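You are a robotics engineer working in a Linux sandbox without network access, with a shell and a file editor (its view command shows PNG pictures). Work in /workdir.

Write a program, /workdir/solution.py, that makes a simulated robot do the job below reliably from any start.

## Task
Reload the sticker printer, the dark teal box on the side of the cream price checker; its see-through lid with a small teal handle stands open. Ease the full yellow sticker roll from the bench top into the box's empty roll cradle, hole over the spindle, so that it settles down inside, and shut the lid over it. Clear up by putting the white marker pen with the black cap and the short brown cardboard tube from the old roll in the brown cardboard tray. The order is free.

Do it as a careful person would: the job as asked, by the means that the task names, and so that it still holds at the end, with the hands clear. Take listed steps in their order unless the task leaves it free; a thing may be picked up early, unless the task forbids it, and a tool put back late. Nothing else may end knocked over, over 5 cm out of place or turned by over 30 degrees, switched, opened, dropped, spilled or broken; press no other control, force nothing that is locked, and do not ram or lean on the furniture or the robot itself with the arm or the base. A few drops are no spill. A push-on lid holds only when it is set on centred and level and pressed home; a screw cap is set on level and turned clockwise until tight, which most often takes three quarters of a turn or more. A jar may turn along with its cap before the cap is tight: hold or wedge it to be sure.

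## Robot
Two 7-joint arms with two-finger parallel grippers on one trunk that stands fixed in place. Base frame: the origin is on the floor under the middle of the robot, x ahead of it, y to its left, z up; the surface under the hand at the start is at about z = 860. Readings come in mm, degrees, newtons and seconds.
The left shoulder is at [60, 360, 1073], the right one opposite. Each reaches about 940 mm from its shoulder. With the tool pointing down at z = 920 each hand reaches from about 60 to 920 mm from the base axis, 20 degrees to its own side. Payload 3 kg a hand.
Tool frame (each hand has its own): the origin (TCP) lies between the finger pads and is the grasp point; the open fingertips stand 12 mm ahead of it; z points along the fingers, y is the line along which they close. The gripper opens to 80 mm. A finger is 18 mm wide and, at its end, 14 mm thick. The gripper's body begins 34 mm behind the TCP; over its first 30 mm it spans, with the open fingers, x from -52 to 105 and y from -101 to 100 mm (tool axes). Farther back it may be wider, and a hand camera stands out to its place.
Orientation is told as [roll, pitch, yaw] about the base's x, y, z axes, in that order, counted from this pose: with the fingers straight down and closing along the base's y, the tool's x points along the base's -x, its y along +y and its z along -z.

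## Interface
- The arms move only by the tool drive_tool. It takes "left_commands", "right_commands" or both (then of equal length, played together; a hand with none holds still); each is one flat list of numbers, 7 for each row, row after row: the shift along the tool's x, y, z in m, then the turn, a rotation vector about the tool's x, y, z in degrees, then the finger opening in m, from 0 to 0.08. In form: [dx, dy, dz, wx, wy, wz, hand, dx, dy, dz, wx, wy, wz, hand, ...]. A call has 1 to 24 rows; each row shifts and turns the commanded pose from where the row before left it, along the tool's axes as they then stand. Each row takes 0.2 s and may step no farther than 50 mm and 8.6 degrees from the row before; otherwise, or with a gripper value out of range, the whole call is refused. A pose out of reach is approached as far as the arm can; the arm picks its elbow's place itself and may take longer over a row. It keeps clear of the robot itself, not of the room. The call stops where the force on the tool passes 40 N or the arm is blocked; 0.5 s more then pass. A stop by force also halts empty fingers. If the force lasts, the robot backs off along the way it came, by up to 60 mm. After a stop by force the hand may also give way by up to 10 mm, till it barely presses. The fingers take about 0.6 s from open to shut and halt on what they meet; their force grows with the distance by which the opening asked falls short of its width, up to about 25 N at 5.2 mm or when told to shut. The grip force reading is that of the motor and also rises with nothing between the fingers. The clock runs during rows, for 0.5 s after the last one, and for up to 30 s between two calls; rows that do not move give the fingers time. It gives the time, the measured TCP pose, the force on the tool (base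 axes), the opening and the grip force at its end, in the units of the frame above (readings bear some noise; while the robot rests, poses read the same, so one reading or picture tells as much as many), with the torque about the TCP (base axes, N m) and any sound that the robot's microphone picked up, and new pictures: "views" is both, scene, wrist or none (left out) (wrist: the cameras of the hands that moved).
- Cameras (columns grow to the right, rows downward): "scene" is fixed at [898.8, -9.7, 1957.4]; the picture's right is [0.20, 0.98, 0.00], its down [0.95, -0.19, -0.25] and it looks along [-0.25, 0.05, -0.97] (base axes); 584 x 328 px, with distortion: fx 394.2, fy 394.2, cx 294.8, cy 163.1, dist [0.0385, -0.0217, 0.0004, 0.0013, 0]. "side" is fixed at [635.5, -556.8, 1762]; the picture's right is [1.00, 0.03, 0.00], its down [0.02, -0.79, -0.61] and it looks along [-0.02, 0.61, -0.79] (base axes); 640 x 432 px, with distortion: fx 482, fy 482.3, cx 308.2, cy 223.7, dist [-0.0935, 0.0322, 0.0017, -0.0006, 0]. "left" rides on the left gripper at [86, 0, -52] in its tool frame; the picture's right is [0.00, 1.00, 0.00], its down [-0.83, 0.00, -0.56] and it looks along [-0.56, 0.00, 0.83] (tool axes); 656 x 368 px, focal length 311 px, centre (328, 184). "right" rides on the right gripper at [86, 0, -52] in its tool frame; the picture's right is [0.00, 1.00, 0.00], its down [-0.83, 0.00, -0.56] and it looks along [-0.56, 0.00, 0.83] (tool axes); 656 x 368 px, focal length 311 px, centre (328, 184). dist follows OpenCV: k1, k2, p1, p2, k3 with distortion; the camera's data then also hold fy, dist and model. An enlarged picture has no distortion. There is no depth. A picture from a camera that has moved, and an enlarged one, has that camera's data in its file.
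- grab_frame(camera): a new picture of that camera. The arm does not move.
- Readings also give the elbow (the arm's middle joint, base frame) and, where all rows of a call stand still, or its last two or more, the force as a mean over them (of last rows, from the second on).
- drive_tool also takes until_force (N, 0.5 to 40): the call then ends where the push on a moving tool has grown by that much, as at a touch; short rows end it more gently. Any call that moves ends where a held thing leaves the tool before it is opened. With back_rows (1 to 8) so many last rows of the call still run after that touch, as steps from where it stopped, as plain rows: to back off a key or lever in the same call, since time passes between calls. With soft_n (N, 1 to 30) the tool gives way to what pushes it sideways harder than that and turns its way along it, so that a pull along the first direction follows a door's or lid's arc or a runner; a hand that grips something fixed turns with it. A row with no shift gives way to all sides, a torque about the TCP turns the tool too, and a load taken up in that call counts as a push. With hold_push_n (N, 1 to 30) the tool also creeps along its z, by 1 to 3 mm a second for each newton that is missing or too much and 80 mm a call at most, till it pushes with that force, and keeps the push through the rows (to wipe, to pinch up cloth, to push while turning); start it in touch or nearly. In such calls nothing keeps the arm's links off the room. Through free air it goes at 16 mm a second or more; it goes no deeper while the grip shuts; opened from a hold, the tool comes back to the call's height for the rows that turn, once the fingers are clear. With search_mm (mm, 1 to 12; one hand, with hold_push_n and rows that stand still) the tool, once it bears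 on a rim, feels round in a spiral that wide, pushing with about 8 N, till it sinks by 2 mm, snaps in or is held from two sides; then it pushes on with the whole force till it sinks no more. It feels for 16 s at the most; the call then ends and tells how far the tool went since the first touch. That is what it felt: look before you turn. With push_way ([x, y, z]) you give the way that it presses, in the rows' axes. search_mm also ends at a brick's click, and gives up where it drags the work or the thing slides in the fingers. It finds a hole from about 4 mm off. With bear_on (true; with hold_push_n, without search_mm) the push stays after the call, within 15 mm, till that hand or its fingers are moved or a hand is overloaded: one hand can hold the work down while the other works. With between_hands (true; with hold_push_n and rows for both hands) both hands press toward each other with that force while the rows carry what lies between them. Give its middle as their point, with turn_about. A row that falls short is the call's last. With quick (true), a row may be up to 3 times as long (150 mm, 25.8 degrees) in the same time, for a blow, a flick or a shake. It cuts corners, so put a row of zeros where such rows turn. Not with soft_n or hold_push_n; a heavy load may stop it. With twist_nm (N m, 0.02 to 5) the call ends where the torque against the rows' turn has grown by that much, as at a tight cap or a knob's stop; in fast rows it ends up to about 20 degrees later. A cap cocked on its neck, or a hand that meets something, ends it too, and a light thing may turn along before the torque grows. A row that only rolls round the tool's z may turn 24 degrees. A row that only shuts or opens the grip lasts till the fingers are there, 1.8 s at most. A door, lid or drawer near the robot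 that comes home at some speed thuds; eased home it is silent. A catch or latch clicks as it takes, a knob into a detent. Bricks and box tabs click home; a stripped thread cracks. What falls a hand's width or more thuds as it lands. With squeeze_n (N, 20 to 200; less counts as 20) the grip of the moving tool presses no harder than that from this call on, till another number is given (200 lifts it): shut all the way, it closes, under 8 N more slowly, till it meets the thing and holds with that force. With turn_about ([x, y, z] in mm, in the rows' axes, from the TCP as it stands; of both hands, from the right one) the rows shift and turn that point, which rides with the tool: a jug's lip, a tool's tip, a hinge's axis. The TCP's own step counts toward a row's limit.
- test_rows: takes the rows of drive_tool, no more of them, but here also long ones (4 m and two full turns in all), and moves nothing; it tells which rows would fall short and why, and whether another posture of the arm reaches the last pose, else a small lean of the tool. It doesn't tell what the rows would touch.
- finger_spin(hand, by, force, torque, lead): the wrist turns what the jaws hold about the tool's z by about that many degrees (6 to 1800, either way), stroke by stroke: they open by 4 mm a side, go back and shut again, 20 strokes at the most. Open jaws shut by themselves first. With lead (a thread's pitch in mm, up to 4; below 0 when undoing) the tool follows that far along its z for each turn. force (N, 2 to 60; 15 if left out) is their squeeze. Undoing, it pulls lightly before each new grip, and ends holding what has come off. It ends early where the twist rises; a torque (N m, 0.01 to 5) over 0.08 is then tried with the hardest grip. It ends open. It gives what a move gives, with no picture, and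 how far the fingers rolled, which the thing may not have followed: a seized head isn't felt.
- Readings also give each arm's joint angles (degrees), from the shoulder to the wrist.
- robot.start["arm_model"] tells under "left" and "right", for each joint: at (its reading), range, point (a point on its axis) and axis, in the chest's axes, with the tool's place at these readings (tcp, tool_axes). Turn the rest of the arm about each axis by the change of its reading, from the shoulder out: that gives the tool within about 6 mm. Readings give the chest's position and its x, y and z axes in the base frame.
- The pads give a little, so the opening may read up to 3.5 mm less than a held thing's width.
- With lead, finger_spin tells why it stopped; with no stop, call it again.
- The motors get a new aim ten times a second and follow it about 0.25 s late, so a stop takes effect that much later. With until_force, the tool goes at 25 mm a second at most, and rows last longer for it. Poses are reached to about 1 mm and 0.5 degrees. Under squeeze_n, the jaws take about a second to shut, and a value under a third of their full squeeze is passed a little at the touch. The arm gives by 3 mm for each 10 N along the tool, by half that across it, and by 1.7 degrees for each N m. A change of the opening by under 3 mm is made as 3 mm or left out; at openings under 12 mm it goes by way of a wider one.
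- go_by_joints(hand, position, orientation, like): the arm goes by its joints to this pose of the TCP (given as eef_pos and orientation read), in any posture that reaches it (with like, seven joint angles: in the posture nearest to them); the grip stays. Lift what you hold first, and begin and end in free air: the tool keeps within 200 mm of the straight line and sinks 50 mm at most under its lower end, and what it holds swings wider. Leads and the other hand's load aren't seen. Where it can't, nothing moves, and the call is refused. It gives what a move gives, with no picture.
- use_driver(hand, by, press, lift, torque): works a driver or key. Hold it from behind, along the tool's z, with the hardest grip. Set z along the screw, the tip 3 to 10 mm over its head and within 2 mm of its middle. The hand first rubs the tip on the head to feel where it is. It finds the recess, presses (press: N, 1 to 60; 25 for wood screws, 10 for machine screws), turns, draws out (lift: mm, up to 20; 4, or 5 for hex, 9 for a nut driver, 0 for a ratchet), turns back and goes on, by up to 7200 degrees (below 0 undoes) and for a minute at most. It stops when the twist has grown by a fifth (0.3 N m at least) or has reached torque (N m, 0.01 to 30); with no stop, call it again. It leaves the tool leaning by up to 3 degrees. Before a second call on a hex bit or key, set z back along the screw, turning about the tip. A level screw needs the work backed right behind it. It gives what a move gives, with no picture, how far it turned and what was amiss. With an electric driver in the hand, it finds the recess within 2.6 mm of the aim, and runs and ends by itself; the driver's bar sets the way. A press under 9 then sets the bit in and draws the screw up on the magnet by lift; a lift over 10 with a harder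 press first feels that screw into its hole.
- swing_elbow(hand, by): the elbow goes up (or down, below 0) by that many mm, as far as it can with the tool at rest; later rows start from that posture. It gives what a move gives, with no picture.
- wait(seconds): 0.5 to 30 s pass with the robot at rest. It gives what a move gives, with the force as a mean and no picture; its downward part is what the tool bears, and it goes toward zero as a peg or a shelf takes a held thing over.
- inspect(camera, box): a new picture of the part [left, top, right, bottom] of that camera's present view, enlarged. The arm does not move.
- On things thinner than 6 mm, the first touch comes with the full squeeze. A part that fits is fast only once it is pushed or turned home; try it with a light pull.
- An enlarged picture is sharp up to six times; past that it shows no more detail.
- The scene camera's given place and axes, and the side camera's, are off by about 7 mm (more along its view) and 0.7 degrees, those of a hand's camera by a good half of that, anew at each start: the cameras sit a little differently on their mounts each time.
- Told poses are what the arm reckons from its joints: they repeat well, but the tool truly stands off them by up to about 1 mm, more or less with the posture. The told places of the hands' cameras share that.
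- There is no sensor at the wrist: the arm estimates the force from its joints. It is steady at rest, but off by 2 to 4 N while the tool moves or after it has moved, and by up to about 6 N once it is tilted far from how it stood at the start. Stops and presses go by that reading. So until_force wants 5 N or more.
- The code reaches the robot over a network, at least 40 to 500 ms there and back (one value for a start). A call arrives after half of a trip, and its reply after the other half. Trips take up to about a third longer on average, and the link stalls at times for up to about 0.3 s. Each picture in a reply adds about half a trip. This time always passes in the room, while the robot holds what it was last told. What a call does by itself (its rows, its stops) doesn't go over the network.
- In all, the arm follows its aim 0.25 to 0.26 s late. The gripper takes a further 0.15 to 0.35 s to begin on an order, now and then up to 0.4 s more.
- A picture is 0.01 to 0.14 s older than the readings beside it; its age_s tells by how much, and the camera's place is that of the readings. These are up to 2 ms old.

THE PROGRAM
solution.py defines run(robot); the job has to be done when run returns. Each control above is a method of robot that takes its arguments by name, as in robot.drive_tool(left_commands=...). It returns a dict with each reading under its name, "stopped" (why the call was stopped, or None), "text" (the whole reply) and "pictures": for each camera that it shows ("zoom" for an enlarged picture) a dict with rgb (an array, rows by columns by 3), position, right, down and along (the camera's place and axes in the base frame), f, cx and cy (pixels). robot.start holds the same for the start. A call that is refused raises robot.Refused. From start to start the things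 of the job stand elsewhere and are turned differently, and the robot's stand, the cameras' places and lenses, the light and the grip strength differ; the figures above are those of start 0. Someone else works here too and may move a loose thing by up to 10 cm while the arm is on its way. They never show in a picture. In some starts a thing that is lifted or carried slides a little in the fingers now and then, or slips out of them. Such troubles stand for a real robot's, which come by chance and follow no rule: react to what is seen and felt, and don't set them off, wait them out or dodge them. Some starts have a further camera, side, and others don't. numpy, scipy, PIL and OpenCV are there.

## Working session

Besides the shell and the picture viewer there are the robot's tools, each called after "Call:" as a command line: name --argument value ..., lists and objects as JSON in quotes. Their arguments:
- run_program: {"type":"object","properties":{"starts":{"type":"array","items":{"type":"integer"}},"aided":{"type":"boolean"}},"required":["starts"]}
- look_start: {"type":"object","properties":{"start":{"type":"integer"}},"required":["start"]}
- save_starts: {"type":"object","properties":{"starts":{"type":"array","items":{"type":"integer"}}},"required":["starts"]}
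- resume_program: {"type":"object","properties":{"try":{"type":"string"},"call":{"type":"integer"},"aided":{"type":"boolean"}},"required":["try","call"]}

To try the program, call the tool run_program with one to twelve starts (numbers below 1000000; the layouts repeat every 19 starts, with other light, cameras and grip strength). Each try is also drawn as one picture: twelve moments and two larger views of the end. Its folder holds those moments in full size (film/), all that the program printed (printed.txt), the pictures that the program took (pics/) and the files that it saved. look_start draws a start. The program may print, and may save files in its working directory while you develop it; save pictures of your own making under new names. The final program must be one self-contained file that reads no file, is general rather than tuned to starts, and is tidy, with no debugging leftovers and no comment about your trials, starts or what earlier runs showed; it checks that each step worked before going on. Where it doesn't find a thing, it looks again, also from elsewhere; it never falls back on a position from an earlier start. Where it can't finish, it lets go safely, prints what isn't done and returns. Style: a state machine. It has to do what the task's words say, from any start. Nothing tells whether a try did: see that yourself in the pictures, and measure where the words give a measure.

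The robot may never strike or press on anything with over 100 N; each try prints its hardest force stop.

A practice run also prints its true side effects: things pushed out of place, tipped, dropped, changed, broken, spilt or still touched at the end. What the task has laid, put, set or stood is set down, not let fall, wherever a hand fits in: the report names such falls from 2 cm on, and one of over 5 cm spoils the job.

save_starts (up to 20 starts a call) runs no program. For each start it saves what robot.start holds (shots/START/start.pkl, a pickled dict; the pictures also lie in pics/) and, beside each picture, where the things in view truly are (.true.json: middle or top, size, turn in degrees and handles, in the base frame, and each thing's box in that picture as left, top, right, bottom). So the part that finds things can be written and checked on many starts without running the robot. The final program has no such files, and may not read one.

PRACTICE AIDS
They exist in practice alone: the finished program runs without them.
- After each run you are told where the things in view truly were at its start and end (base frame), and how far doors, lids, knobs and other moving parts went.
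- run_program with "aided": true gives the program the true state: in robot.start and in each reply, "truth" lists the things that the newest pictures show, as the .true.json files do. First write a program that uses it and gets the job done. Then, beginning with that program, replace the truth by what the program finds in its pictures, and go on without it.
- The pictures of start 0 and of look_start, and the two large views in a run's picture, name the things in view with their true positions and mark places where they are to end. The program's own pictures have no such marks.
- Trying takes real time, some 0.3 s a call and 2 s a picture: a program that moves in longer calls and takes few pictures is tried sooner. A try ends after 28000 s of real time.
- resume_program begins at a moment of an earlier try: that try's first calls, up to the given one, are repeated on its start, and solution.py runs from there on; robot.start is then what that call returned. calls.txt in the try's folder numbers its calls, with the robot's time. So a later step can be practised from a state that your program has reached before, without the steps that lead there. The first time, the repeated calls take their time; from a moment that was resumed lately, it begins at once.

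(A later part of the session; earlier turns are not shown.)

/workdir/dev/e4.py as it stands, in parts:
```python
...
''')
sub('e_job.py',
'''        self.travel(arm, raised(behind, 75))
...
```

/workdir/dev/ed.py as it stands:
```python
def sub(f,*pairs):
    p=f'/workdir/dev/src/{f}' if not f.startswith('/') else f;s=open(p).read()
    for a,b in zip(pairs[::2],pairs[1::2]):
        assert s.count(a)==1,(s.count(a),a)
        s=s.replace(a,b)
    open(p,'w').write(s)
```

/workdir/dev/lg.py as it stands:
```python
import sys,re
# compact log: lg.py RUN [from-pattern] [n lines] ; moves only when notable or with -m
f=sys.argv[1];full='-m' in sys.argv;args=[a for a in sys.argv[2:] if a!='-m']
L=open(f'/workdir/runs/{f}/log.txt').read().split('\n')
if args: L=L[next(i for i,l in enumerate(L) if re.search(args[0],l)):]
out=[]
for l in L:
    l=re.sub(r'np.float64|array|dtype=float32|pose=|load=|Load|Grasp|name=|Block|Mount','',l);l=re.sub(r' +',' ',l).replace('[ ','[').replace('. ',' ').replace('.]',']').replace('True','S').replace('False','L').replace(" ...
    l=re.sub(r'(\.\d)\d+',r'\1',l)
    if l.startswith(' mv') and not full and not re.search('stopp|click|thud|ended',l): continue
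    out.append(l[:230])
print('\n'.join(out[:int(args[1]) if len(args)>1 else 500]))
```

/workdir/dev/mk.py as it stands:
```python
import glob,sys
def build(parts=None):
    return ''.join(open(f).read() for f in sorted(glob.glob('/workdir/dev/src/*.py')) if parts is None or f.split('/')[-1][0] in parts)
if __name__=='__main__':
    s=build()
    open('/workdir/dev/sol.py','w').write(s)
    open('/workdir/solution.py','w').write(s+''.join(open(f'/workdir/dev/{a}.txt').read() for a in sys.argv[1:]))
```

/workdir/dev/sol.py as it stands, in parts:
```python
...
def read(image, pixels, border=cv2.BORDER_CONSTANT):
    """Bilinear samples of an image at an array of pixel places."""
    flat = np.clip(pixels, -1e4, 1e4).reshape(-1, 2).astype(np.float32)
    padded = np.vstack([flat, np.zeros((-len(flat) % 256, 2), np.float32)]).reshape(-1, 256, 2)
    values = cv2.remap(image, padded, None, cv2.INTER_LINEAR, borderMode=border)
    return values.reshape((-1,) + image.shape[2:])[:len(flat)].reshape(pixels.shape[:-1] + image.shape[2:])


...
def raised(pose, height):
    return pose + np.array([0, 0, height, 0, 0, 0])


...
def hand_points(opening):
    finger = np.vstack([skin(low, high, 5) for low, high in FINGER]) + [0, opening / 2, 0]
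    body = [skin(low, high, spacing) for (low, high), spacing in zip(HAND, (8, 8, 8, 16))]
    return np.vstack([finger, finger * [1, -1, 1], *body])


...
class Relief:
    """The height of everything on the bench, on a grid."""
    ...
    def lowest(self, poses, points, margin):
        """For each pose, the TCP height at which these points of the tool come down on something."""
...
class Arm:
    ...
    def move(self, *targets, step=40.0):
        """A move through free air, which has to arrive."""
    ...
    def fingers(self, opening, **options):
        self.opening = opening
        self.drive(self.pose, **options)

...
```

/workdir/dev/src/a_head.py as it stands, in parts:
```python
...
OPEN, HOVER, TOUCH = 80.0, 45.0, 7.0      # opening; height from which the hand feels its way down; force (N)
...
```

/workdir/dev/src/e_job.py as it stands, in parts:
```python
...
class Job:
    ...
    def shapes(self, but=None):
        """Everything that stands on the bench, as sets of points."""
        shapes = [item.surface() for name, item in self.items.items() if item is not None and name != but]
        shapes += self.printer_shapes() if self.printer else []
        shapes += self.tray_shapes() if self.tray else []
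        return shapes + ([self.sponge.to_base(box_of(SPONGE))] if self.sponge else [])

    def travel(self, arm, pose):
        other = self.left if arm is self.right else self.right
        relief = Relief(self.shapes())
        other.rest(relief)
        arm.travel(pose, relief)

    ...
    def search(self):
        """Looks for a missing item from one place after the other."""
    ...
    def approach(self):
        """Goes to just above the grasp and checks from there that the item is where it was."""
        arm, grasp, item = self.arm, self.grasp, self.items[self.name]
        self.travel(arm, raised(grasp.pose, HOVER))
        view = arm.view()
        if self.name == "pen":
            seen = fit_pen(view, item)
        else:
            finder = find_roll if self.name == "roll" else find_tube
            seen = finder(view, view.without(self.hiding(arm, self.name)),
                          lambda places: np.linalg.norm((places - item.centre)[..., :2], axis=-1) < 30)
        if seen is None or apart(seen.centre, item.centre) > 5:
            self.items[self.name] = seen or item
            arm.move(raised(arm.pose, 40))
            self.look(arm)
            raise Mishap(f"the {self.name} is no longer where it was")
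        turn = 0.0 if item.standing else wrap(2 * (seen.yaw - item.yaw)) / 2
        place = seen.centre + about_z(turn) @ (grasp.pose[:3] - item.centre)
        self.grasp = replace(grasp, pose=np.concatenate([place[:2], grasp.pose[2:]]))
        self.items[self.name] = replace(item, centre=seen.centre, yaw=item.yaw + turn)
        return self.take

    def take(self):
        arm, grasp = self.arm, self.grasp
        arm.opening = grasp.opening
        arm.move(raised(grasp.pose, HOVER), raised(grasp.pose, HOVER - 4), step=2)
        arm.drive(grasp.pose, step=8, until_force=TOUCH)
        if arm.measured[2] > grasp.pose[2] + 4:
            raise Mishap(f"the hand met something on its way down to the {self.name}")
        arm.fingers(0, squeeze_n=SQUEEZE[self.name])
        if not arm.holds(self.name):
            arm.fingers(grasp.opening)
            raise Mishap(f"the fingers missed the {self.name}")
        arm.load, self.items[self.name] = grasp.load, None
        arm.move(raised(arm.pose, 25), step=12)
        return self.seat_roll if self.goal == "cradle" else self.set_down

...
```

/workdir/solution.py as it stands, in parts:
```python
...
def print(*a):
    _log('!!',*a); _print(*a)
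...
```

Call:
run_program --starts '[3,11,14,16,17,18]'

```text
start 3: the program ran to its end; ended at 200 s after 103 calls; force stops 0; side effects: none; picture: runs/010_start3/film.png
truly, at the start (base frame, mm): sticker roll middle [738.0, 55.0, 882.0], turned 140.0 degrees; sticker roll bay top [667.0, -224.0, 905.0], turned 180.0 degrees; sticker roll lid middle [667.0, -288.0, 1013.0], turned to 105.0 degrees (shut 0.0, open 105.0); marker pen middle [954.0, 286.0, 869.0], turned -21.0 degrees; cardboard delivery tray middle [900.0, 150.0, 887.0], turned 180.0 degrees; empty roll core middle [663.0, 270.0, 882.0], turned 42.0 degrees; green tea price tag middle [650.0, -542.0, 1105.0], turned 180.0 degrees; bottle cap middle [619.0, -609.0, 1272.0], turned -172.0 degrees; bottle cap middle [491.0, -606.0, 1272.0], turned -166.0 degrees; green tea bottle middle [619.0, -609.0, 1203.0], turned -172.0 degrees; bottle cap middle [683.0, -606.0, 1272.0], turned 148.0 degrees; green tea bottle middle [555.0, -612.0, 1203.0], turned 165.0 degrees; green tea bottle middle [491.0, -606.0, 1203.0], turned -166.0 degrees; green tea bottle middle [683.0, -606.0, 1203.0], turned 148.0 degrees; green tea bottle middle [582.0, -609.0, 1425.0], turned -168.0 degrees; green tea bottle middle [521.0, -608.0, 1425.0], turned -171.0 degrees
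truly, at the end (base frame, mm): sticker roll middle [668.0, -225.0, 927.0], turned 88.0 degrees; sticker roll bay top [667.0, -224.0, 905.0], turned 180.0 degrees; sticker roll lid middle [667.0, -217.0, 959.0], turned to -0.0 degrees (shut 0.0, open 105.0); marker pen middle [888.0, 168.0, 873.0], turned -4.0 degrees; cardboard delivery tray middle [900.0, 150.0, 887.0], turned 180.0 degrees; empty roll core middle [876.0, 126.0, 886.0], turned 20.0 degrees; print button middle [737.0, -217.0, 1011.0], slid to -0.0 (shut 0.0, open 3.0); power button middle [793.0, -217.0, 1011.0], slid to -0.0 (shut 0.0, open 3.0); battery pack middle [604.0, -220.0, 897.0], turned 180.0 degrees; green tea price tag middle [650.0, -542.0, 1105.0], turned 180.0 degrees; sponge middle [610.0, 10.0, 876.0]; green tea bottle middle [491.0, -606.0, 1203.0], turned -166.0 degrees; bottle cap middle [491.0, -606.0, 1272.0], turned -166.0 degrees; green tea bottle middle [555.0, -612.0, 1203.0], turned 165.0 degrees; green tea bottle middle [619.0, -609.0, 1203.0], turned -172.0 degrees; bottle cap middle [619.0, -609.0, 1272.0], turned -172.0 degrees
truly, parts that move: sticker roll lid turns from 0 (shut) to 105 (open) degrees: 105 at the start, -0 to 105 on the way, -0 at the end; print button slides from 0 (shut) to 3 (open) mm: -0 at the start, -0 to -0 on the way, -0 at the end; power button slides from 0 (shut) to 3 (open) mm: -0 at the start, -0 to -0 on the way, -0 at the end; kitchen scale tare button slides from 0 (shut) to 2 (open) mm: -0 at the start, -0 to -0 on the way, -0 at the end; spares drawer slides from 0 (shut) to 330 (open) mm: 0 at the start, 0 to 0 on the way, 0 at the end; stationery drawer slides from 0 (shut) to 330 (open) mm: 0 at the start, 0 to 0 on the way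, 0 at the end
approach: the roll is no longer where it was
The job is done.

start 11: the program ran to its end; ended at 180 s after 103 calls; force stops 0; side effects: none; picture: runs/010_start11/film.png
truly, at the start (base frame, mm): sticker roll middle [722.0, 111.0, 882.0], turned -50.0 degrees; sticker roll bay top [668.0, -224.0, 905.0], turned -180.0 degrees; sticker roll lid middle [667.0, -288.0, 1013.0], turned to 105.0 degrees (shut 0.0, open 105.0); marker pen middle [777.0, 244.0, 869.0], turned -64.0 degrees; cardboard delivery tray middle [976.0, 179.0, 887.0], turned 179.0 degrees; empty roll core middle [667.0, 331.0, 882.0], turned 42.0 degrees; print button middle [737.0, -217.0, 1011.0], slid to -0.0 (shut 0.0, open 3.0); battery pack middle [605.0, -220.0, 897.0], turned -180.0 degrees; power button middle [793.0, -217.0, 1011.0], slid to -0.0 (shut 0.0, open 3.0); sponge middle [610.0, 10.0, 876.0]; green tea price tag middle [650.0, -542.0, 1105.0], turned -180.0 degrees; green tea bottle middle [491.0, -606.0, 1203.0], turned -166.0 degrees; bottle cap middle [491.0, -606.0, 1272.0], turned -166.0 degrees; green tea bottle middle [555.0, -612.0, 1203.0], turned 165.0 degrees
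truly, at the end (base frame, mm): sticker roll middle [668.0, -225.0, 927.0], turned -124.0 degrees; sticker roll bay top [668.0, -224.0, 905.0], turned -180.0 degrees; sticker roll lid middle [667.0, -217.0, 959.0], turned to 0.0 degrees (shut 0.0, open 105.0); marker pen middle [956.0, 203.0, 873.0], turned -1.0 degrees; cardboard delivery tray middle [976.0, 179.0, 887.0], turned 179.0 degrees; empty roll core middle [906.0, 169.0, 886.0], turned 45.0 degrees; print button middle [737.0, -217.0, 1011.0], slid to -0.0 (shut 0.0, open 3.0); power button middle [793.0, -217.0, 1011.0], slid to -0.0 (shut 0.0, open 3.0); battery pack middle [605.0, -220.0, 897.0], turned -180.0 degrees; green tea price tag middle [650.0, -542.0, 1105.0], turned -180.0 degrees; sponge middle [610.0, 10.0, 876.0]; green tea bottle middle [491.0, -606.0, 1203.0], turned -166.0 degrees; bottle cap middle [491.0, -606.0, 1272.0], turned -166.0 degrees; green tea bottle middle [555.0, -612.0, 1203.0], turned 165.0 degrees; bottle cap middle [555.0, -612.0, 1272.0], turned 165.0 degrees; green tea bottle middle [619.0, -609.0, 1203.0], turned -172.0 degrees
truly, parts that move: sticker roll lid turns from 0 (shut) to 105 (open) degrees: 105 at the start, 0 to 105 on the way, 0 at the end; print button slides from 0 (shut) to 3 (open) mm: -0 at the start, -0 to -0 on the way, -0 at the end; power button slides from 0 (shut) to 3 (open) mm: -0 at the start, -0 to -0 on the way, -0 at the end; kitchen scale tare button slides from 0 (shut) to 2 (open) mm: -0 at the start, -0 to -0 on the way, -0 at the end; spares drawer slides from 0 (shut) to 330 (open) mm: 0 at the start, 0 to 0 on the way, 0 at the end; stationery drawer slides from 0 (shut) to 330 (open) mm: 0 at the start, 0 to 0 on the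 way, 0 at the end
approach: the pen is no longer where it was
The job is done.

start 14: the program ran to its end; ended at 169 s after 100 calls; force stops 0; side effects: none; picture: runs/010_start14/film.png
truly, at the start (base frame, mm): sticker roll middle [721.0, 113.0, 882.0], turned 28.0 degrees; sticker roll bay top [668.0, -224.0, 905.0], turned -180.0 degrees; sticker roll lid middle [667.0, -288.0, 1013.0], turned to 105.0 degrees (shut 0.0, open 105.0); marker pen middle [903.0, 289.0, 869.0], turned -23.0 degrees; cardboard delivery tray middle [900.0, 150.0, 887.0], turned -180.0 degrees; empty roll core middle [770.0, 326.0, 882.0], turned 74.0 degrees; bottle cap middle [491.0, -606.0, 1272.0], turned -166.0 degrees; green tea bottle middle [491.0, -606.0, 1203.0], turned -166.0 degrees; bottle cap middle [555.0, -612.0, 1272.0], turned 165.0 degrees; green tea price tag middle [650.0, -542.0, 1105.0], turned -180.0 degrees; green tea bottle middle [555.0, -612.0, 1203.0], turned 165.0 degrees; bottle cap middle [619.0, -609.0, 1272.0], turned -172.0 degrees; print button middle [737.0, -217.0, 1011.0], slid to -0.0 (shut 0.0, open 3.0); green tea bottle middle [619.0, -609.0, 1203.0], turned -172.0 degrees; green tea bottle middle [521.0, -608.0, 1425.0], turned -171.0 degrees; green tea bottle middle [582.0, -608.0, 1425.0], turned -168.0 degrees
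truly, at the end (base frame, mm): sticker roll middle [667.0, -224.0, 927.0], turned -47.0 degrees; sticker roll bay top [668.0, -224.0, 905.0], turned -180.0 degrees; sticker roll lid middle [667.0, -217.0, 959.0], turned to -0.0 degrees (shut 0.0, open 105.0); marker pen middle [892.0, 174.0, 873.0], turned 0.0 degrees; cardboard delivery tray middle [900.0, 150.0, 887.0], turned 180.0 degrees; empty roll core middle [877.0, 127.0, 886.0], turned 45.0 degrees; print button middle [737.0, -217.0, 1011.0], slid to -0.0 (shut 0.0, open 3.0); power button middle [793.0, -217.0, 1011.0], slid to -0.0 (shut 0.0, open 3.0); battery pack middle [605.0, -220.0, 897.0], turned -180.0 degrees; green tea price tag middle [650.0, -542.0, 1105.0], turned -180.0 degrees; sponge middle [610.0, 10.0, 876.0]; green tea bottle middle [491.0, -606.0, 1203.0], turned -166.0 degrees; bottle cap middle [491.0, -606.0, 1272.0], turned -166.0 degrees; green tea bottle middle [555.0, -612.0, 1203.0], turned 165.0 degrees; bottle cap middle [555.0, -612.0, 1272.0], turned 165.0 degrees; green tea bottle middle [619.0, -609.0, 1203.0], turned -172.0 degrees
truly, parts that move: sticker roll lid turns from 0 (shut) to 105 (open) degrees: 105 at the start, -0 to 105 on the way, -0 at the end; print button slides from 0 (shut) to 3 (open) mm: -0 at the start, -0 to -0 on the way, -0 at the end; power button slides from 0 (shut) to 3 (open) mm: -0 at the start, -0 to -0 on the way, -0 at the end; kitchen scale tare button slides from 0 (shut) to 2 (open) mm: -0 at the start, -0 to -0 on the way, -0 at the end; spares drawer slides from 0 (shut) to 330 (open) mm: 0 at the start, 0 to 0 on the way, 0 at the end; stationery drawer slides from 0 (shut) to 330 (open) mm: 0 at the start, 0 to 0 on the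 way, 0 at the end
approach: the pen is no longer where it was
The job is done.

start 16: the program ran to its end; ended at 189 s after 110 calls; force stops 0; side effects: none; picture: runs/010_start16/film.png
truly, at the start (base frame, mm): sticker roll middle [575.0, 86.0, 882.0], turned -74.0 degrees; sticker roll bay top [668.0, -274.0, 905.0], turned -180.0 degrees; sticker roll lid middle [667.0, -338.0, 1013.0], turned to 105.0 degrees (shut 0.0, open 105.0); marker pen middle [863.0, 211.0, 869.0], turned -12.0 degrees; cardboard delivery tray middle [900.0, 100.0, 887.0], turned -180.0 degrees; empty roll core middle [551.0, 171.0, 882.0], turned 117.0 degrees; print button middle [737.0, -267.0, 1011.0], slid to -0.0 (shut 0.0, open 3.0); power button middle [793.0, -267.0, 1011.0], slid to -0.0 (shut 0.0, open 3.0); battery pack middle [605.0, -270.0, 897.0], turned -180.0 degrees; green tea price tag middle [650.0, -592.0, 1105.0], turned -180.0 degrees; sponge middle [610.0, -40.0, 876.0]; bottle cap middle [555.0, -662.0, 1272.0], turned 165.0 degrees; bottle cap middle [619.0, -659.0, 1272.0], turned -172.0 degrees; green tea bottle middle [491.0, -656.0, 1203.0], turned -166.0 degrees; green tea bottle middle [555.0, -662.0, 1203.0], turned 165.0 degrees; green tea bottle middle [619.0, -659.0, 1203.0], turned -172.0 degrees
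truly, at the end (base frame, mm): sticker roll middle [668.0, -273.0, 927.0], turned -144.0 degrees; sticker roll bay top [668.0, -274.0, 905.0], turned -180.0 degrees; sticker roll lid middle [667.0, -267.0, 959.0], turned to -0.0 degrees (shut 0.0, open 105.0); marker pen middle [876.0, 110.0, 873.0], turned 14.0 degrees; cardboard delivery tray middle [903.0, 76.0, 888.0], turned 180.0 degrees; empty roll core middle [879.0, 135.0, 886.0], turned 105.0 degrees; print button middle [737.0, -267.0, 1011.0], slid to -0.0 (shut 0.0, open 3.0); power button middle [793.0, -267.0, 1011.0], slid to -0.0 (shut 0.0, open 3.0); battery pack middle [605.0, -270.0, 897.0], turned -180.0 degrees; sponge middle [610.0, -40.0, 876.0]; green tea price tag middle [650.0, -592.0, 1105.0], turned -180.0 degrees
truly, parts that move: sticker roll lid turns from 0 (shut) to 105 (open) degrees: 105 at the start, -0 to 105 on the way, -0 at the end; print button slides from 0 (shut) to 3 (open) mm: -0 at the start, -0 to -0 on the way, -0 at the end; power button slides from 0 (shut) to 3 (open) mm: -0 at the start, -0 to -0 on the way, -0 at the end; spares drawer slides from 0 (shut) to 330 (open) mm: 0 at the start, 0 to 0 on the way, 0 at the end; kitchen scale tare button slides from 0 (shut) to 2 (open) mm: -0 at the start, -0 to -0 on the way, -0 at the end; stationery drawer slides from 0 (shut) to 330 (open) mm: 0 at the start, 0 to 0 on the way, 0 at the end
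take: the hand met something on its way down to the pen
The job is done.

start 17: the program ran to its end; ended at 175 s after 107 calls; force stops 0; side effects: none; picture: runs/010_start17/film.png
truly, at the start (base frame, mm): sticker roll middle [621.0, 138.0, 882.0], turned -43.0 degrees; sticker roll bay top [667.0, -224.0, 905.0], turned 180.0 degrees; sticker roll lid middle [667.0, -288.0, 1013.0], turned to 105.0 degrees (shut 0.0, open 105.0); marker pen middle [853.0, 296.0, 869.0], turned -136.0 degrees; cardboard delivery tray middle [900.0, 150.0, 887.0], turned 180.0 degrees; empty roll core middle [738.0, 225.0, 882.0], turned 38.0 degrees; print button middle [737.0, -217.0, 1011.0], slid to -0.0 (shut 0.0, open 3.0); power button middle [793.0, -217.0, 1011.0], slid to -0.0 (shut 0.0, open 3.0); battery pack middle [604.0, -220.0, 897.0], turned 180.0 degrees; green tea price tag middle [650.0, -542.0, 1105.0], turned 180.0 degrees; green tea bottle middle [619.0, -609.0, 1203.0], turned -172.0 degrees; green tea bottle middle [683.0, -606.0, 1203.0], turned 148.0 degrees; sponge middle [610.0, 10.0, 876.0]; green tea bottle middle [555.0, -612.0, 1203.0], turned 165.0 degrees; bottle cap middle [683.0, -606.0, 1272.0], turned 148.0 degrees; green tea bottle middle [747.0, -612.0, 1203.0], turned 170.0 degrees
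truly, at the end (base frame, mm): sticker roll middle [666.0, -226.0, 927.0], turned -116.0 degrees; sticker roll bay top [667.0, -224.0, 905.0], turned 180.0 degrees; sticker roll lid middle [667.0, -217.0, 959.0], turned to -0.0 degrees (shut 0.0, open 105.0); marker pen middle [886.0, 182.0, 872.0], turned 180.0 degrees; cardboard delivery tray middle [900.0, 150.0, 887.0], turned 180.0 degrees; empty roll core middle [876.0, 127.0, 886.0], turned 15.0 degrees; print button middle [737.0, -217.0, 1011.0], slid to -0.0 (shut 0.0, open 3.0); power button middle [793.0, -217.0, 1011.0], slid to -0.0 (shut 0.0, open 3.0); battery pack middle [604.0, -220.0, 897.0], turned 180.0 degrees; green tea price tag middle [650.0, -542.0, 1105.0], turned 180.0 degrees; sponge middle [610.0, 10.0, 876.0]; green tea bottle middle [491.0, -606.0, 1203.0], turned -166.0 degrees; green tea bottle middle [555.0, -612.0, 1203.0], turned 165.0 degrees; green tea bottle middle [619.0, -609.0, 1203.0], turned -172.0 degrees
truly, parts that move: sticker roll lid turns from 0 (shut) to 105 (open) degrees: 105 at the start, -0 to 105 on the way, -0 at the end; print button slides from 0 (shut) to 3 (open) mm: -0 at the start, -0 to -0 on the way, -0 at the end; power button slides from 0 (shut) to 3 (open) mm: -0 at the start, -0 to -0 on the way, -0 at the end; kitchen scale tare button slides from 0 (shut) to 2 (open) mm: -0 at the start, -0 to -0 on the way, -0 at the end; spares drawer slides from 0 (shut) to 330 (open) mm: 0 at the start, 0 to 0 on the way, 0 at the end; stationery drawer slides from 0 (shut) to 330 (open) mm: 0 at the start, 0 to 0 on the way, 0 at the end
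take: the fingers missed the tube
The job is done.

start 18: the program ran to its end; ended at 153 s after 93 calls; force stops 0; side effects: none; picture: runs/010_start18/film.png
truly, at the start (base frame, mm): sticker roll middle [686.0, 178.0, 882.0], turned -128.0 degrees; sticker roll bay top [667.0, -224.0, 905.0], turned 180.0 degrees; sticker roll lid middle [667.0, -288.0, 1013.0], turned to 105.0 degrees (shut 0.0, open 105.0); marker pen middle [944.0, 317.0, 869.0], turned -6.0 degrees; cardboard delivery tray middle [900.0, 150.0, 887.0], turned 180.0 degrees; empty roll core middle [844.0, 323.0, 882.0], turned 19.0 degrees; print button middle [737.0, -217.0, 1011.0], slid to -0.0 (shut 0.0, open 3.0); battery pack middle [604.0, -220.0, 897.0], turned 180.0 degrees; power button middle [793.0, -217.0, 1011.0], slid to -0.0 (shut 0.0, open 3.0); sponge middle [610.0, 10.0, 876.0]; green tea price tag middle [650.0, -542.0, 1105.0], turned 180.0 degrees; green tea bottle middle [491.0, -606.0, 1203.0], turned -166.0 degrees; green tea bottle middle [555.0, -612.0, 1203.0], turned 165.0 degrees; bottle cap middle [491.0, -606.0, 1272.0], turned -166.0 degrees; green tea bottle middle [619.0, -609.0, 1203.0], turned -172.0 degrees; bottle cap middle [555.0, -612.0, 1272.0], turned 165.0 degrees
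truly, at the end (base frame, mm): sticker roll middle [666.0, -224.0, 927.0], turned 159.0 degrees; sticker roll bay top [667.0, -224.0, 905.0], turned 180.0 degrees; sticker roll lid middle [667.0, -217.0, 959.0], turned to -0.0 degrees (shut 0.0, open 105.0); marker pen middle [899.0, 164.0, 872.0], turned -1.0 degrees; cardboard delivery tray middle [900.0, 150.0, 887.0], turned 180.0 degrees; empty roll core middle [841.0, 124.0, 886.0], turned -15.0 degrees; print button middle [737.0, -217.0, 1011.0], slid to -0.0 (shut 0.0, open 3.0); power button middle [793.0, -217.0, 1011.0], slid to -0.0 (shut 0.0, open 3.0); battery pack middle [604.0, -220.0, 897.0], turned 180.0 degrees; green tea price tag middle [650.0, -542.0, 1105.0], turned 180.0 degrees; sponge middle [610.0, 10.0, 876.0]; green tea bottle middle [491.0, -606.0, 1203.0], turned -166.0 degrees; bottle cap middle [491.0, -606.0, 1272.0], turned -166.0 degrees; green tea bottle middle [555.0, -612.0, 1203.0], turned 165.0 degrees; bottle cap middle [555.0, -612.0, 1272.0], turned 165.0 degrees; green tea bottle middle [619.0, -609.0, 1203.0], turned -172.0 degrees
truly, parts that move: sticker roll lid turns from 0 (shut) to 105 (open) degrees: 105 at the start, -0 to 105 on the way, -0 at the end; print button slides from 0 (shut) to 3 (open) mm: -0 at the start, -0 to -0 on the way, -0 at the end; power button slides from 0 (shut) to 3 (open) mm: -0 at the start, -0 to -0 on the way, -0 at the end; kitchen scale tare button slides from 0 (shut) to 2 (open) mm: -0 at the start, -0 to -0 on the way, -0 at the end; spares drawer slides from 0 (shut) to 330 (open) mm: 0 at the start, 0 to 0 on the way, 0 at the end; stationery drawer slides from 0 (shut) to 330 (open) mm: 0 at the start, 0 to 0 on the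 way, 0 at the end
The job is done.
```

```bash
cd /workdir/dev; cp sol.py good_010.py; python3 lg.py 010_start16 "STATE aim pen" 42 -m | cut -c1-215 | grep -v "mv r"; echo; python3 lg.py 010_start17 "STATE aim tube" 22 -m | cut -c1-200 | grep -v "mv r"
```

```text
STATE aim pen
 mv l t 131.9 [821.8 220.7 1018.8 -7.1 0 34 ] err [-0.1 -0.5 0.9 0 0.2 0 ] gap 79.9 F [1.2, 1.2, 0.4] E 298 J [19, 30, -10, 97, 5, 20, -179] 
 pic 14 l [821.7 220.2 1019.7 -7.1 0.2 34 ]
 know {roll: None, tube: ([877.3, 79.3, 885.0], 0, S), pen: ([864.1, 213.7, 869.0], 348, L)} tray (([899.3, 101.3]), 0.0) sp [610.7 -39.9]
STATE plan pen
 plan left tray (([813.3, 224.6, 879.7, -12.2, -8 , 40 ]), opening=(30.0), (pen, centre=([33 , -0 , 41.6]), axis=([0.8, -0 , 0.6])), cost=(27.9))
STATE approach pen
 mv l t 135.4 [813.3 224.6 950 -12.2 -8 40 ] err [0.1 -0.8 0.9 -0.2 -0 -0 ] gap 79.9 F [1.5, 0.3, -0.4] E 348 J [-3, 36, 16, 103, 13, 3, -196] 
 mv l t 136.6 [813.3 224.6 924.7 -12.2 -8 40 ] err [0.5 -0.8 1.1 -0.2 -0 -0 ] gap 79.9 F [0.7, 0.8, -1.4] E 359 J [-5, 39, 18, 103, 5, 0, -190] 
 pic 15 l [813.8 223.8 925.8 -12.4 -8 40 ]
 know {roll: None, tube: ([877.3, 79.3, 885.0], 0, S), pen: ([863.5, 212.8, 869.0], 348, L)} tray (([899.3, 101.3]), 0.0) sp [610.7 -39.9]
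STATE take pen
 mv l t 138.6 [812.7 223.7 920.7 -12.2 -8 40 ] err [0.3 -0.5 2.7 -0.3 -0.2 0.1] gap 52.3 F [1.3, -0.1, 3.1] E 360 J [-6, 39, 18, 103, 4, 0, -190] 
 mv l t 139.7 [812.7 223.7 920.7 -12.2 -8 40 ] err [-0 0.1 1.6 0.1 0 0.2] gap 32.4 F [-0.1, 1.3, 4.7] E 358 J [-5, 39, 17, 103, 4, -1, -189] 
 mv l t 141.1 [812.7 223.7 920.7 -12.2 -8 40 ] err [0.4 1.2 0.4 0.1 0.3 0.2] gap 29.3 F [-0.2, 1.3, 7.0] E 358 J [-5, 40, 17, 103, 4, -1, -189] 
 mv l t 142.3 [812.7 223.7 879.7 -12.2 -8 40 ] err [0.6 1.6 37.5 0.1 0.3 0.3] gap 29.5 F [-0.1, 1.6, -0.1] E 358 J [-5, 40, 17, 103, 4, -1, -188] stopped in row 2 (left hand): the force on the tool changed by as muc
!! take: the hand met something on its way down to the pen
STATE recover pen
 mv l t 143.8 [813.3 225.3 967.2 -12.1 -7.7 40.3] err [-0.3 -1.6 0.4 0 -0.1 -0.5] gap 29.5 F [1.6, 0.7, -1.2] E 359 J [-6, 34, 18, 104, 3, 4, -186] 
 mv l t 145.3 [813 223.7 967.6 -12.1 -7.8 39.8] err [0 -0.1 0.2 -0.1 -0.1 0 ] gap 79.9 F [0.9, 0.7, -1.3] E 359 J [-6, 34, 18, 103, 3, 4, -186] 
STATE choose pen
STATE aim pen
 mv l t 149.1 [822.6 218 1018.8 -7.3 0 34 ] err [0.2 0.3 1.4 -0.3 0.1 -0.1] gap 79.9 F [2.5, 2.5, -1.8] E 320 J [10, 30, 1, 96, -6, 20, -172] 
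 mv l t 150.2 [822.6 218 1018.8 -7.3 0 34 ] err [-0.3 -1.4 -0.7 0.1 0.1 0 ] gap 79.9 F [-0.3, 0.5, 0.2] E 315 J [12, 30, -1, 97, -4, 19, -173] 
 mv l t 151.0 [822.6 218 1018.8 -7.3 0 34 ] err [-0.1 0.3 -0.6 0.1 0.1 0 ] gap 79.9 F [0.5, 1.8, -0.2] E 316 J [12, 30, -1, 97, -4, 19, -173] 
 pic 16 l [822.5 218.3 1018.2 -7.1 0.1 34 ]
 know {roll: None, tube: ([877.3, 79.3, 885.0], 0, S), pen: ([864.3, 214.0, 869.0], 348, L)} tray None sp [610.7 -39.9]
STATE plan pen
 mv l t 154.0 [869 108.3 1158.8 -11.9 0 34 ] err [0.5 2.2 0.2 0.3 -0.2 0.4] gap 79.9 F [1.7, -1.4, -0.1] E 282 J [16, 40, 2, 60, -6, 46, -171] 
 mv l t 155.6 [869 108.3 1158.8 -11.9 0 34 ] err [-0.9 -1.8 -0.2 -0.2 0.1 -0.3] gap 79.9 F [1.5, 0.0, -0.8] E 281 J [16, 40, 2, 59, -6, 48, -172] 
 mv l t 156.5 [869 108.3 1158.8 -11.9 0 34 ] err [-0 0.7 0.1 -0.2 0.1 -0.3] gap 79.9 F [0.1, 0.7, -0.1] E 282 J [16, 40, 2, 59, -6, 48, -172] 
 pic 17 l [869 109 1158.9 -12.1 0.1 33.7]
 know {roll: None, tube: ([877.3, 79.3, 885.0], 0, S), pen: ([863.5, 215.4, 869.0], 348, L)} tray (([901.9, 75 ]), -0.4) sp [610.7 -39.9]
 plan left tray (([812.6, 226.1, 877.7, -21.9, -4 , 25 ]), opening=(42.0), (pen, centre=([43.4, -0 , 29.9]), axis=([0.9, -0 , 0.4])), cost=(15.4))
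STATE approach pen
 mv l t 163.5 [812.6 226.1 950.9 -21.9 -4 25 ] err [0.6 -0 0.9 -0 0 -0.1] gap 79.9 F [1.4, 1.1, 1.2] E 348 J [-2, 36, 13, 93, 5, 28, -198] 
 mv l t 165.3 [812.6 226.1 922.7 -21.9 -4 25 ] err [0.9 0.7 1 -0 0 -0 ] gap 79.9 F [1.3, 0.4, -0.2] E 349 J [-2, 39, 13, 93, 4, 25, -198] 
 pic 18 l [813.5 226.8 923.7 -22 -4 25 ]
 know {roll: None, tube: ([877.3, 79.3, 885.0], 0, S), pen: ([865.2, 212.7, 869.0], 348, L)} tray (([901.9, 75 ]), -0.4) sp [610.7 -39.9]

STATE aim tube
 mv l t 67.7 [699.2 229.8 1019.5 -7.9 0 33 ] err [1 0.3 -1.6 -0.3 -0.5 0.3] gap 79.9 F [2.5, -3.2, 0.3] E 332 J [12, 11, -1, 126, -6, 10, -171] 
 mv l t 68.5 [699.2 229.8 1019.5 -7.9 0 33 ] err [-0.1 0.4 0.6 0.2 0 0.1] gap 79.9 F [3.6, -1.7, 0.6] E 331 J [13, 11, -2, 125, -8, 11, -169] 
 pic 10 l [699.1 230.2 1020.1 -7.7 0 33.1]
 know {roll: ([619.8, 137.1, 882.0], 0, S), tube: ([737.2, 225.0, 882.0], 0, S), pen: ([883.6, 181.9, 872.0], 180, L)} tray (([899., 150]), 0.4) sp [608 7.3]
STATE plan tube
 plan left tray (([737.2, 225 , 897 , -10 , 0 , 25 ]), opening=(50.0), (tube, centre=([-6.3, 0 , 13.6]), axis=([0.4, 0 , -0.9])), cost=(0.0))
STATE approach tube
 mv l t 70.4 [737.2 225 942 -10 0 25 ] err [-0.3 1.5 0.8 0.1 0.3 0 ] gap 79.9 F [1.2, -2.0, 0.6] E 324 J [9, 25, 2, 114, -5, 17, -175] 
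 mv l t 71.3 [737.2 225 942 -10 0 25 ] err [0.2 0.1 -0.1 0.2 0.2 0.1] gap 79.9 F [1.7, -2.0, 0.7] E 321 J [11, 25, 1, 114, -3, 16, -176] 
 pic 11 l [737.4 225.1 941.9 -9.8 0.2 25.1]
 know {roll: ([619.8, 137.1, 882.0], 0, S), tube: ([737.6, 225.4, 882.0], 0, S), pen: ([883.6, 181.9, 872.0], 180, L)} tray (([899., 150]), 0.4) sp [608 7.3]
STATE take tube
 mv l t 73.2 [737.6 225.4 938 -10 0 25 ] err [0.3 -1.1 -0.4 0.2 0.2 0 ] gap 50.0 F [1.4, -2.3, 0.4] E 321 J [11, 25, 1, 114, -4, 16, -176] 
 mv l t 75.4 [737.6 225.4 897 -10 0 25 ] err [0.5 -0.6 -0.6 0.2 0.2 0 ] gap 50.0 F [2.4, -2.3, 0.8] E 318 J [10, 30, 0, 114, -4, 12, -175] 
 mv l t 78.5 [737.6 225.4 897 -10 0 25 ] err [0.6 -0.4 -0.5 0.2 0.2 0 ] gap 0.0 F [2.4, -2.3, 1.0] E 318 J [10, 30, 0, 114, -4, 12, -175] 
 mv l t 79.9 [737.6 225.4 897 -10 0 25 ] err [0.6 -0.4 -0.5 0.2 0.2 0 ] gap 49.6 F [2.4, -2.2, 0.9] E 318 J [10, 30, 0, 114, -4, 12, -175] 
!! take: the fingers missed the tube
STATE recover tube
 mv l t 81.3 [737.6 225.4 947 -10 0 25 ] err [0.4 -0.2 0.1 0.2 0.2 0 ] gap 49.6 F [0.4, -3.3, 0.9] E 324 J [9, 24, 2, 114, -5, 17, -175] 
 mv l t 82.6 [737.6 225.4 947 -10 0 25 ] err [0.3 -0.4 0.2 0.2 0.2 0 ] gap 79.7 F [0.4, -3.4, 0.9] E 324 J [9, 24, 2, 114, -5, 17, -175] 
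STATE choose tube
```

```bash
cd /workdir/dev; cat > e5.py <<'E'
from ed import sub
sub('e_job.py',
'''        self.travel(arm, raised(grasp.pose, HOVER))
        view = arm.view()
''','''        clear = Relief(self.shapes()).lowest(grasp.pose[None], hand_points(OPEN), 8)[0] + 8
        self.travel(arm, raised(grasp.pose, max(HOVER, clear - grasp.pose[2])))
        view = arm.view()
''',
'''        arm.opening = grasp.opening
        arm.move(raised(grasp.pose, HOVER), raised(grasp.pose, HOVER - 4), step=2)
''','''        arm.fingers(grasp.opening)
        arm.move(raised(grasp.pose, arm.pose[2] - grasp.pose[2]))
''')
E
python3 e5.py; python3 mk.py dbg
cat > rep.py <<'E'
"rep.py NNN : per-run elbow extreme, gaps while holding, sounds, troubles"
import sys,glob,re
for d in sorted(glob.glob(f'/workdir/runs/{sys.argv[1]}_*')):
    L=open(d+'/log.txt').read().split('\n');E=[int(m[1]) for l in L if (m:=re.search(r'mv r.* E (-?\d+)',l))]
    st='';gaps={};ev=[]
    for l in L:
        if l.startswith('STATE'): st=l[6:]
        if st.startswith(('set_down','seat_roll')) and (m:=re.search(r'gap ([\d.]+)',l)):
            g=gaps.setdefault(st.split()[1],[]);v=round(float(m[1]))
            if not g or g[-1]!=v:g.append(v)
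        if re.search(r'thud|crack|limit at|blocked|left the tool|slipped|no longer holds',l) and not l.startswith('!!'): ev.append(st+': '+l.split('] ')[-1][:90])
        if l.startswith('  rolltop'): ev.append(l.strip()[8:])
    print(d.split('/')[-1],'E',min(E),gaps,' '.join(ev))
E
python3 rep.py 009; python3 rep.py 010
```

```text
009_start1 E -365 {'pen': [16, 28], 'tube': [26, 37], 'roll': [50, 62]} [ 670.3 -192.4 1021.9] [ 718.8 -224.5  952.6]
009_start10 E -360 {'pen': [20, 19, 28], 'tube': [26, 37], 'roll': [51, 62]} [ 671.6 -242.8 1022.1] [ 717.3 -273.7  953.3]
009_start12 E -429 {'tube': [25, 37], 'roll': [51, 62], 'pen': [19, 28]} [ 621.6 -198.2 1021.2] [ 665.5 -225.5  953.3] shut_lid roll: stopped in row 6 (right hand): the arm was blocked; the commanded pose is now the measured recover roll:  thud, thud shut_lid roll: stopped in row 10 (right hand): the arm was blocked (forearm on something outside); the co
009_start2 E -361 {'pen': [16, 28], 'tube': [26, 37], 'roll': [50, 62]} [ 619.8 -194.8 1021.6] [ 667.8 -226.6  953.8] shut_lid roll: stopped in row 3 (right hand): the force on the tool passed its limit at 40 N (the reading
009_start3 E -428 {'tube': [26, 37], 'roll': [50, 62], 'pen': [16, 28]} [ 622.6 -196.2 1022.2] [ 665.8 -226.4  952.2] shut_lid roll: stopped in row 7 (right hand): the arm was blocked; the commanded pose is now the measured recover roll:  thud, thud shut_lid roll: stopped in row 6 (right hand): the arm was blocked (forearm on something outside); the com shut_lid roll: stopped in row 10 (right hand): the arm was blocked; the commanded pose is now the measure
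009_start9 E -469 {'pen': [16, 28], 'tube': [26, 37], 'roll': [51, 62]} [ 620.3 -296.  1021.4] [ 665.5 -325.   952.7] shut_lid roll: stopped in row 3 (right hand): the force on the tool passed its limit at 40 N (the reading
010_start11 E -363 {'pen': [16, 28], 'tube': [26, 36], 'roll': [52, 62]} [ 622.3 -196.6 1022. ] [ 667.9 -226.6  952.6]
010_start14 E -359 {'tube': [26, 37], 'roll': [50, 62], 'pen': [16, 28]} [ 618.7 -192.3 1021.4] [ 665.1 -222.1  952.9]
010_start16 E -361 {'tube': [25, 37], 'roll': [50, 62], 'pen': [16, 28]} [ 621.  -241.7 1021.8] [ 667.4 -272.8  951.9]
010_start17 E -361 {'pen': [16, 29], 'tube': [26, 36], 'roll': [51, 62]} [ 618.9 -191.6 1020.9] [ 664.3 -223.9  952.1]
010_start18 E -364 {'tube': [25, 37], 'pen': [16, 28], 'roll': [50, 62]} [ 621.1 -193.1 1016.5] [ 666.5 -224.1  951. ]
010_start3 E -361 {'tube': [26, 37], 'roll': [51, 62], 'pen': [15, 16, 28]} [ 621.5 -195.8 1022.7] [ 667.4 -225.6  952.1]
```

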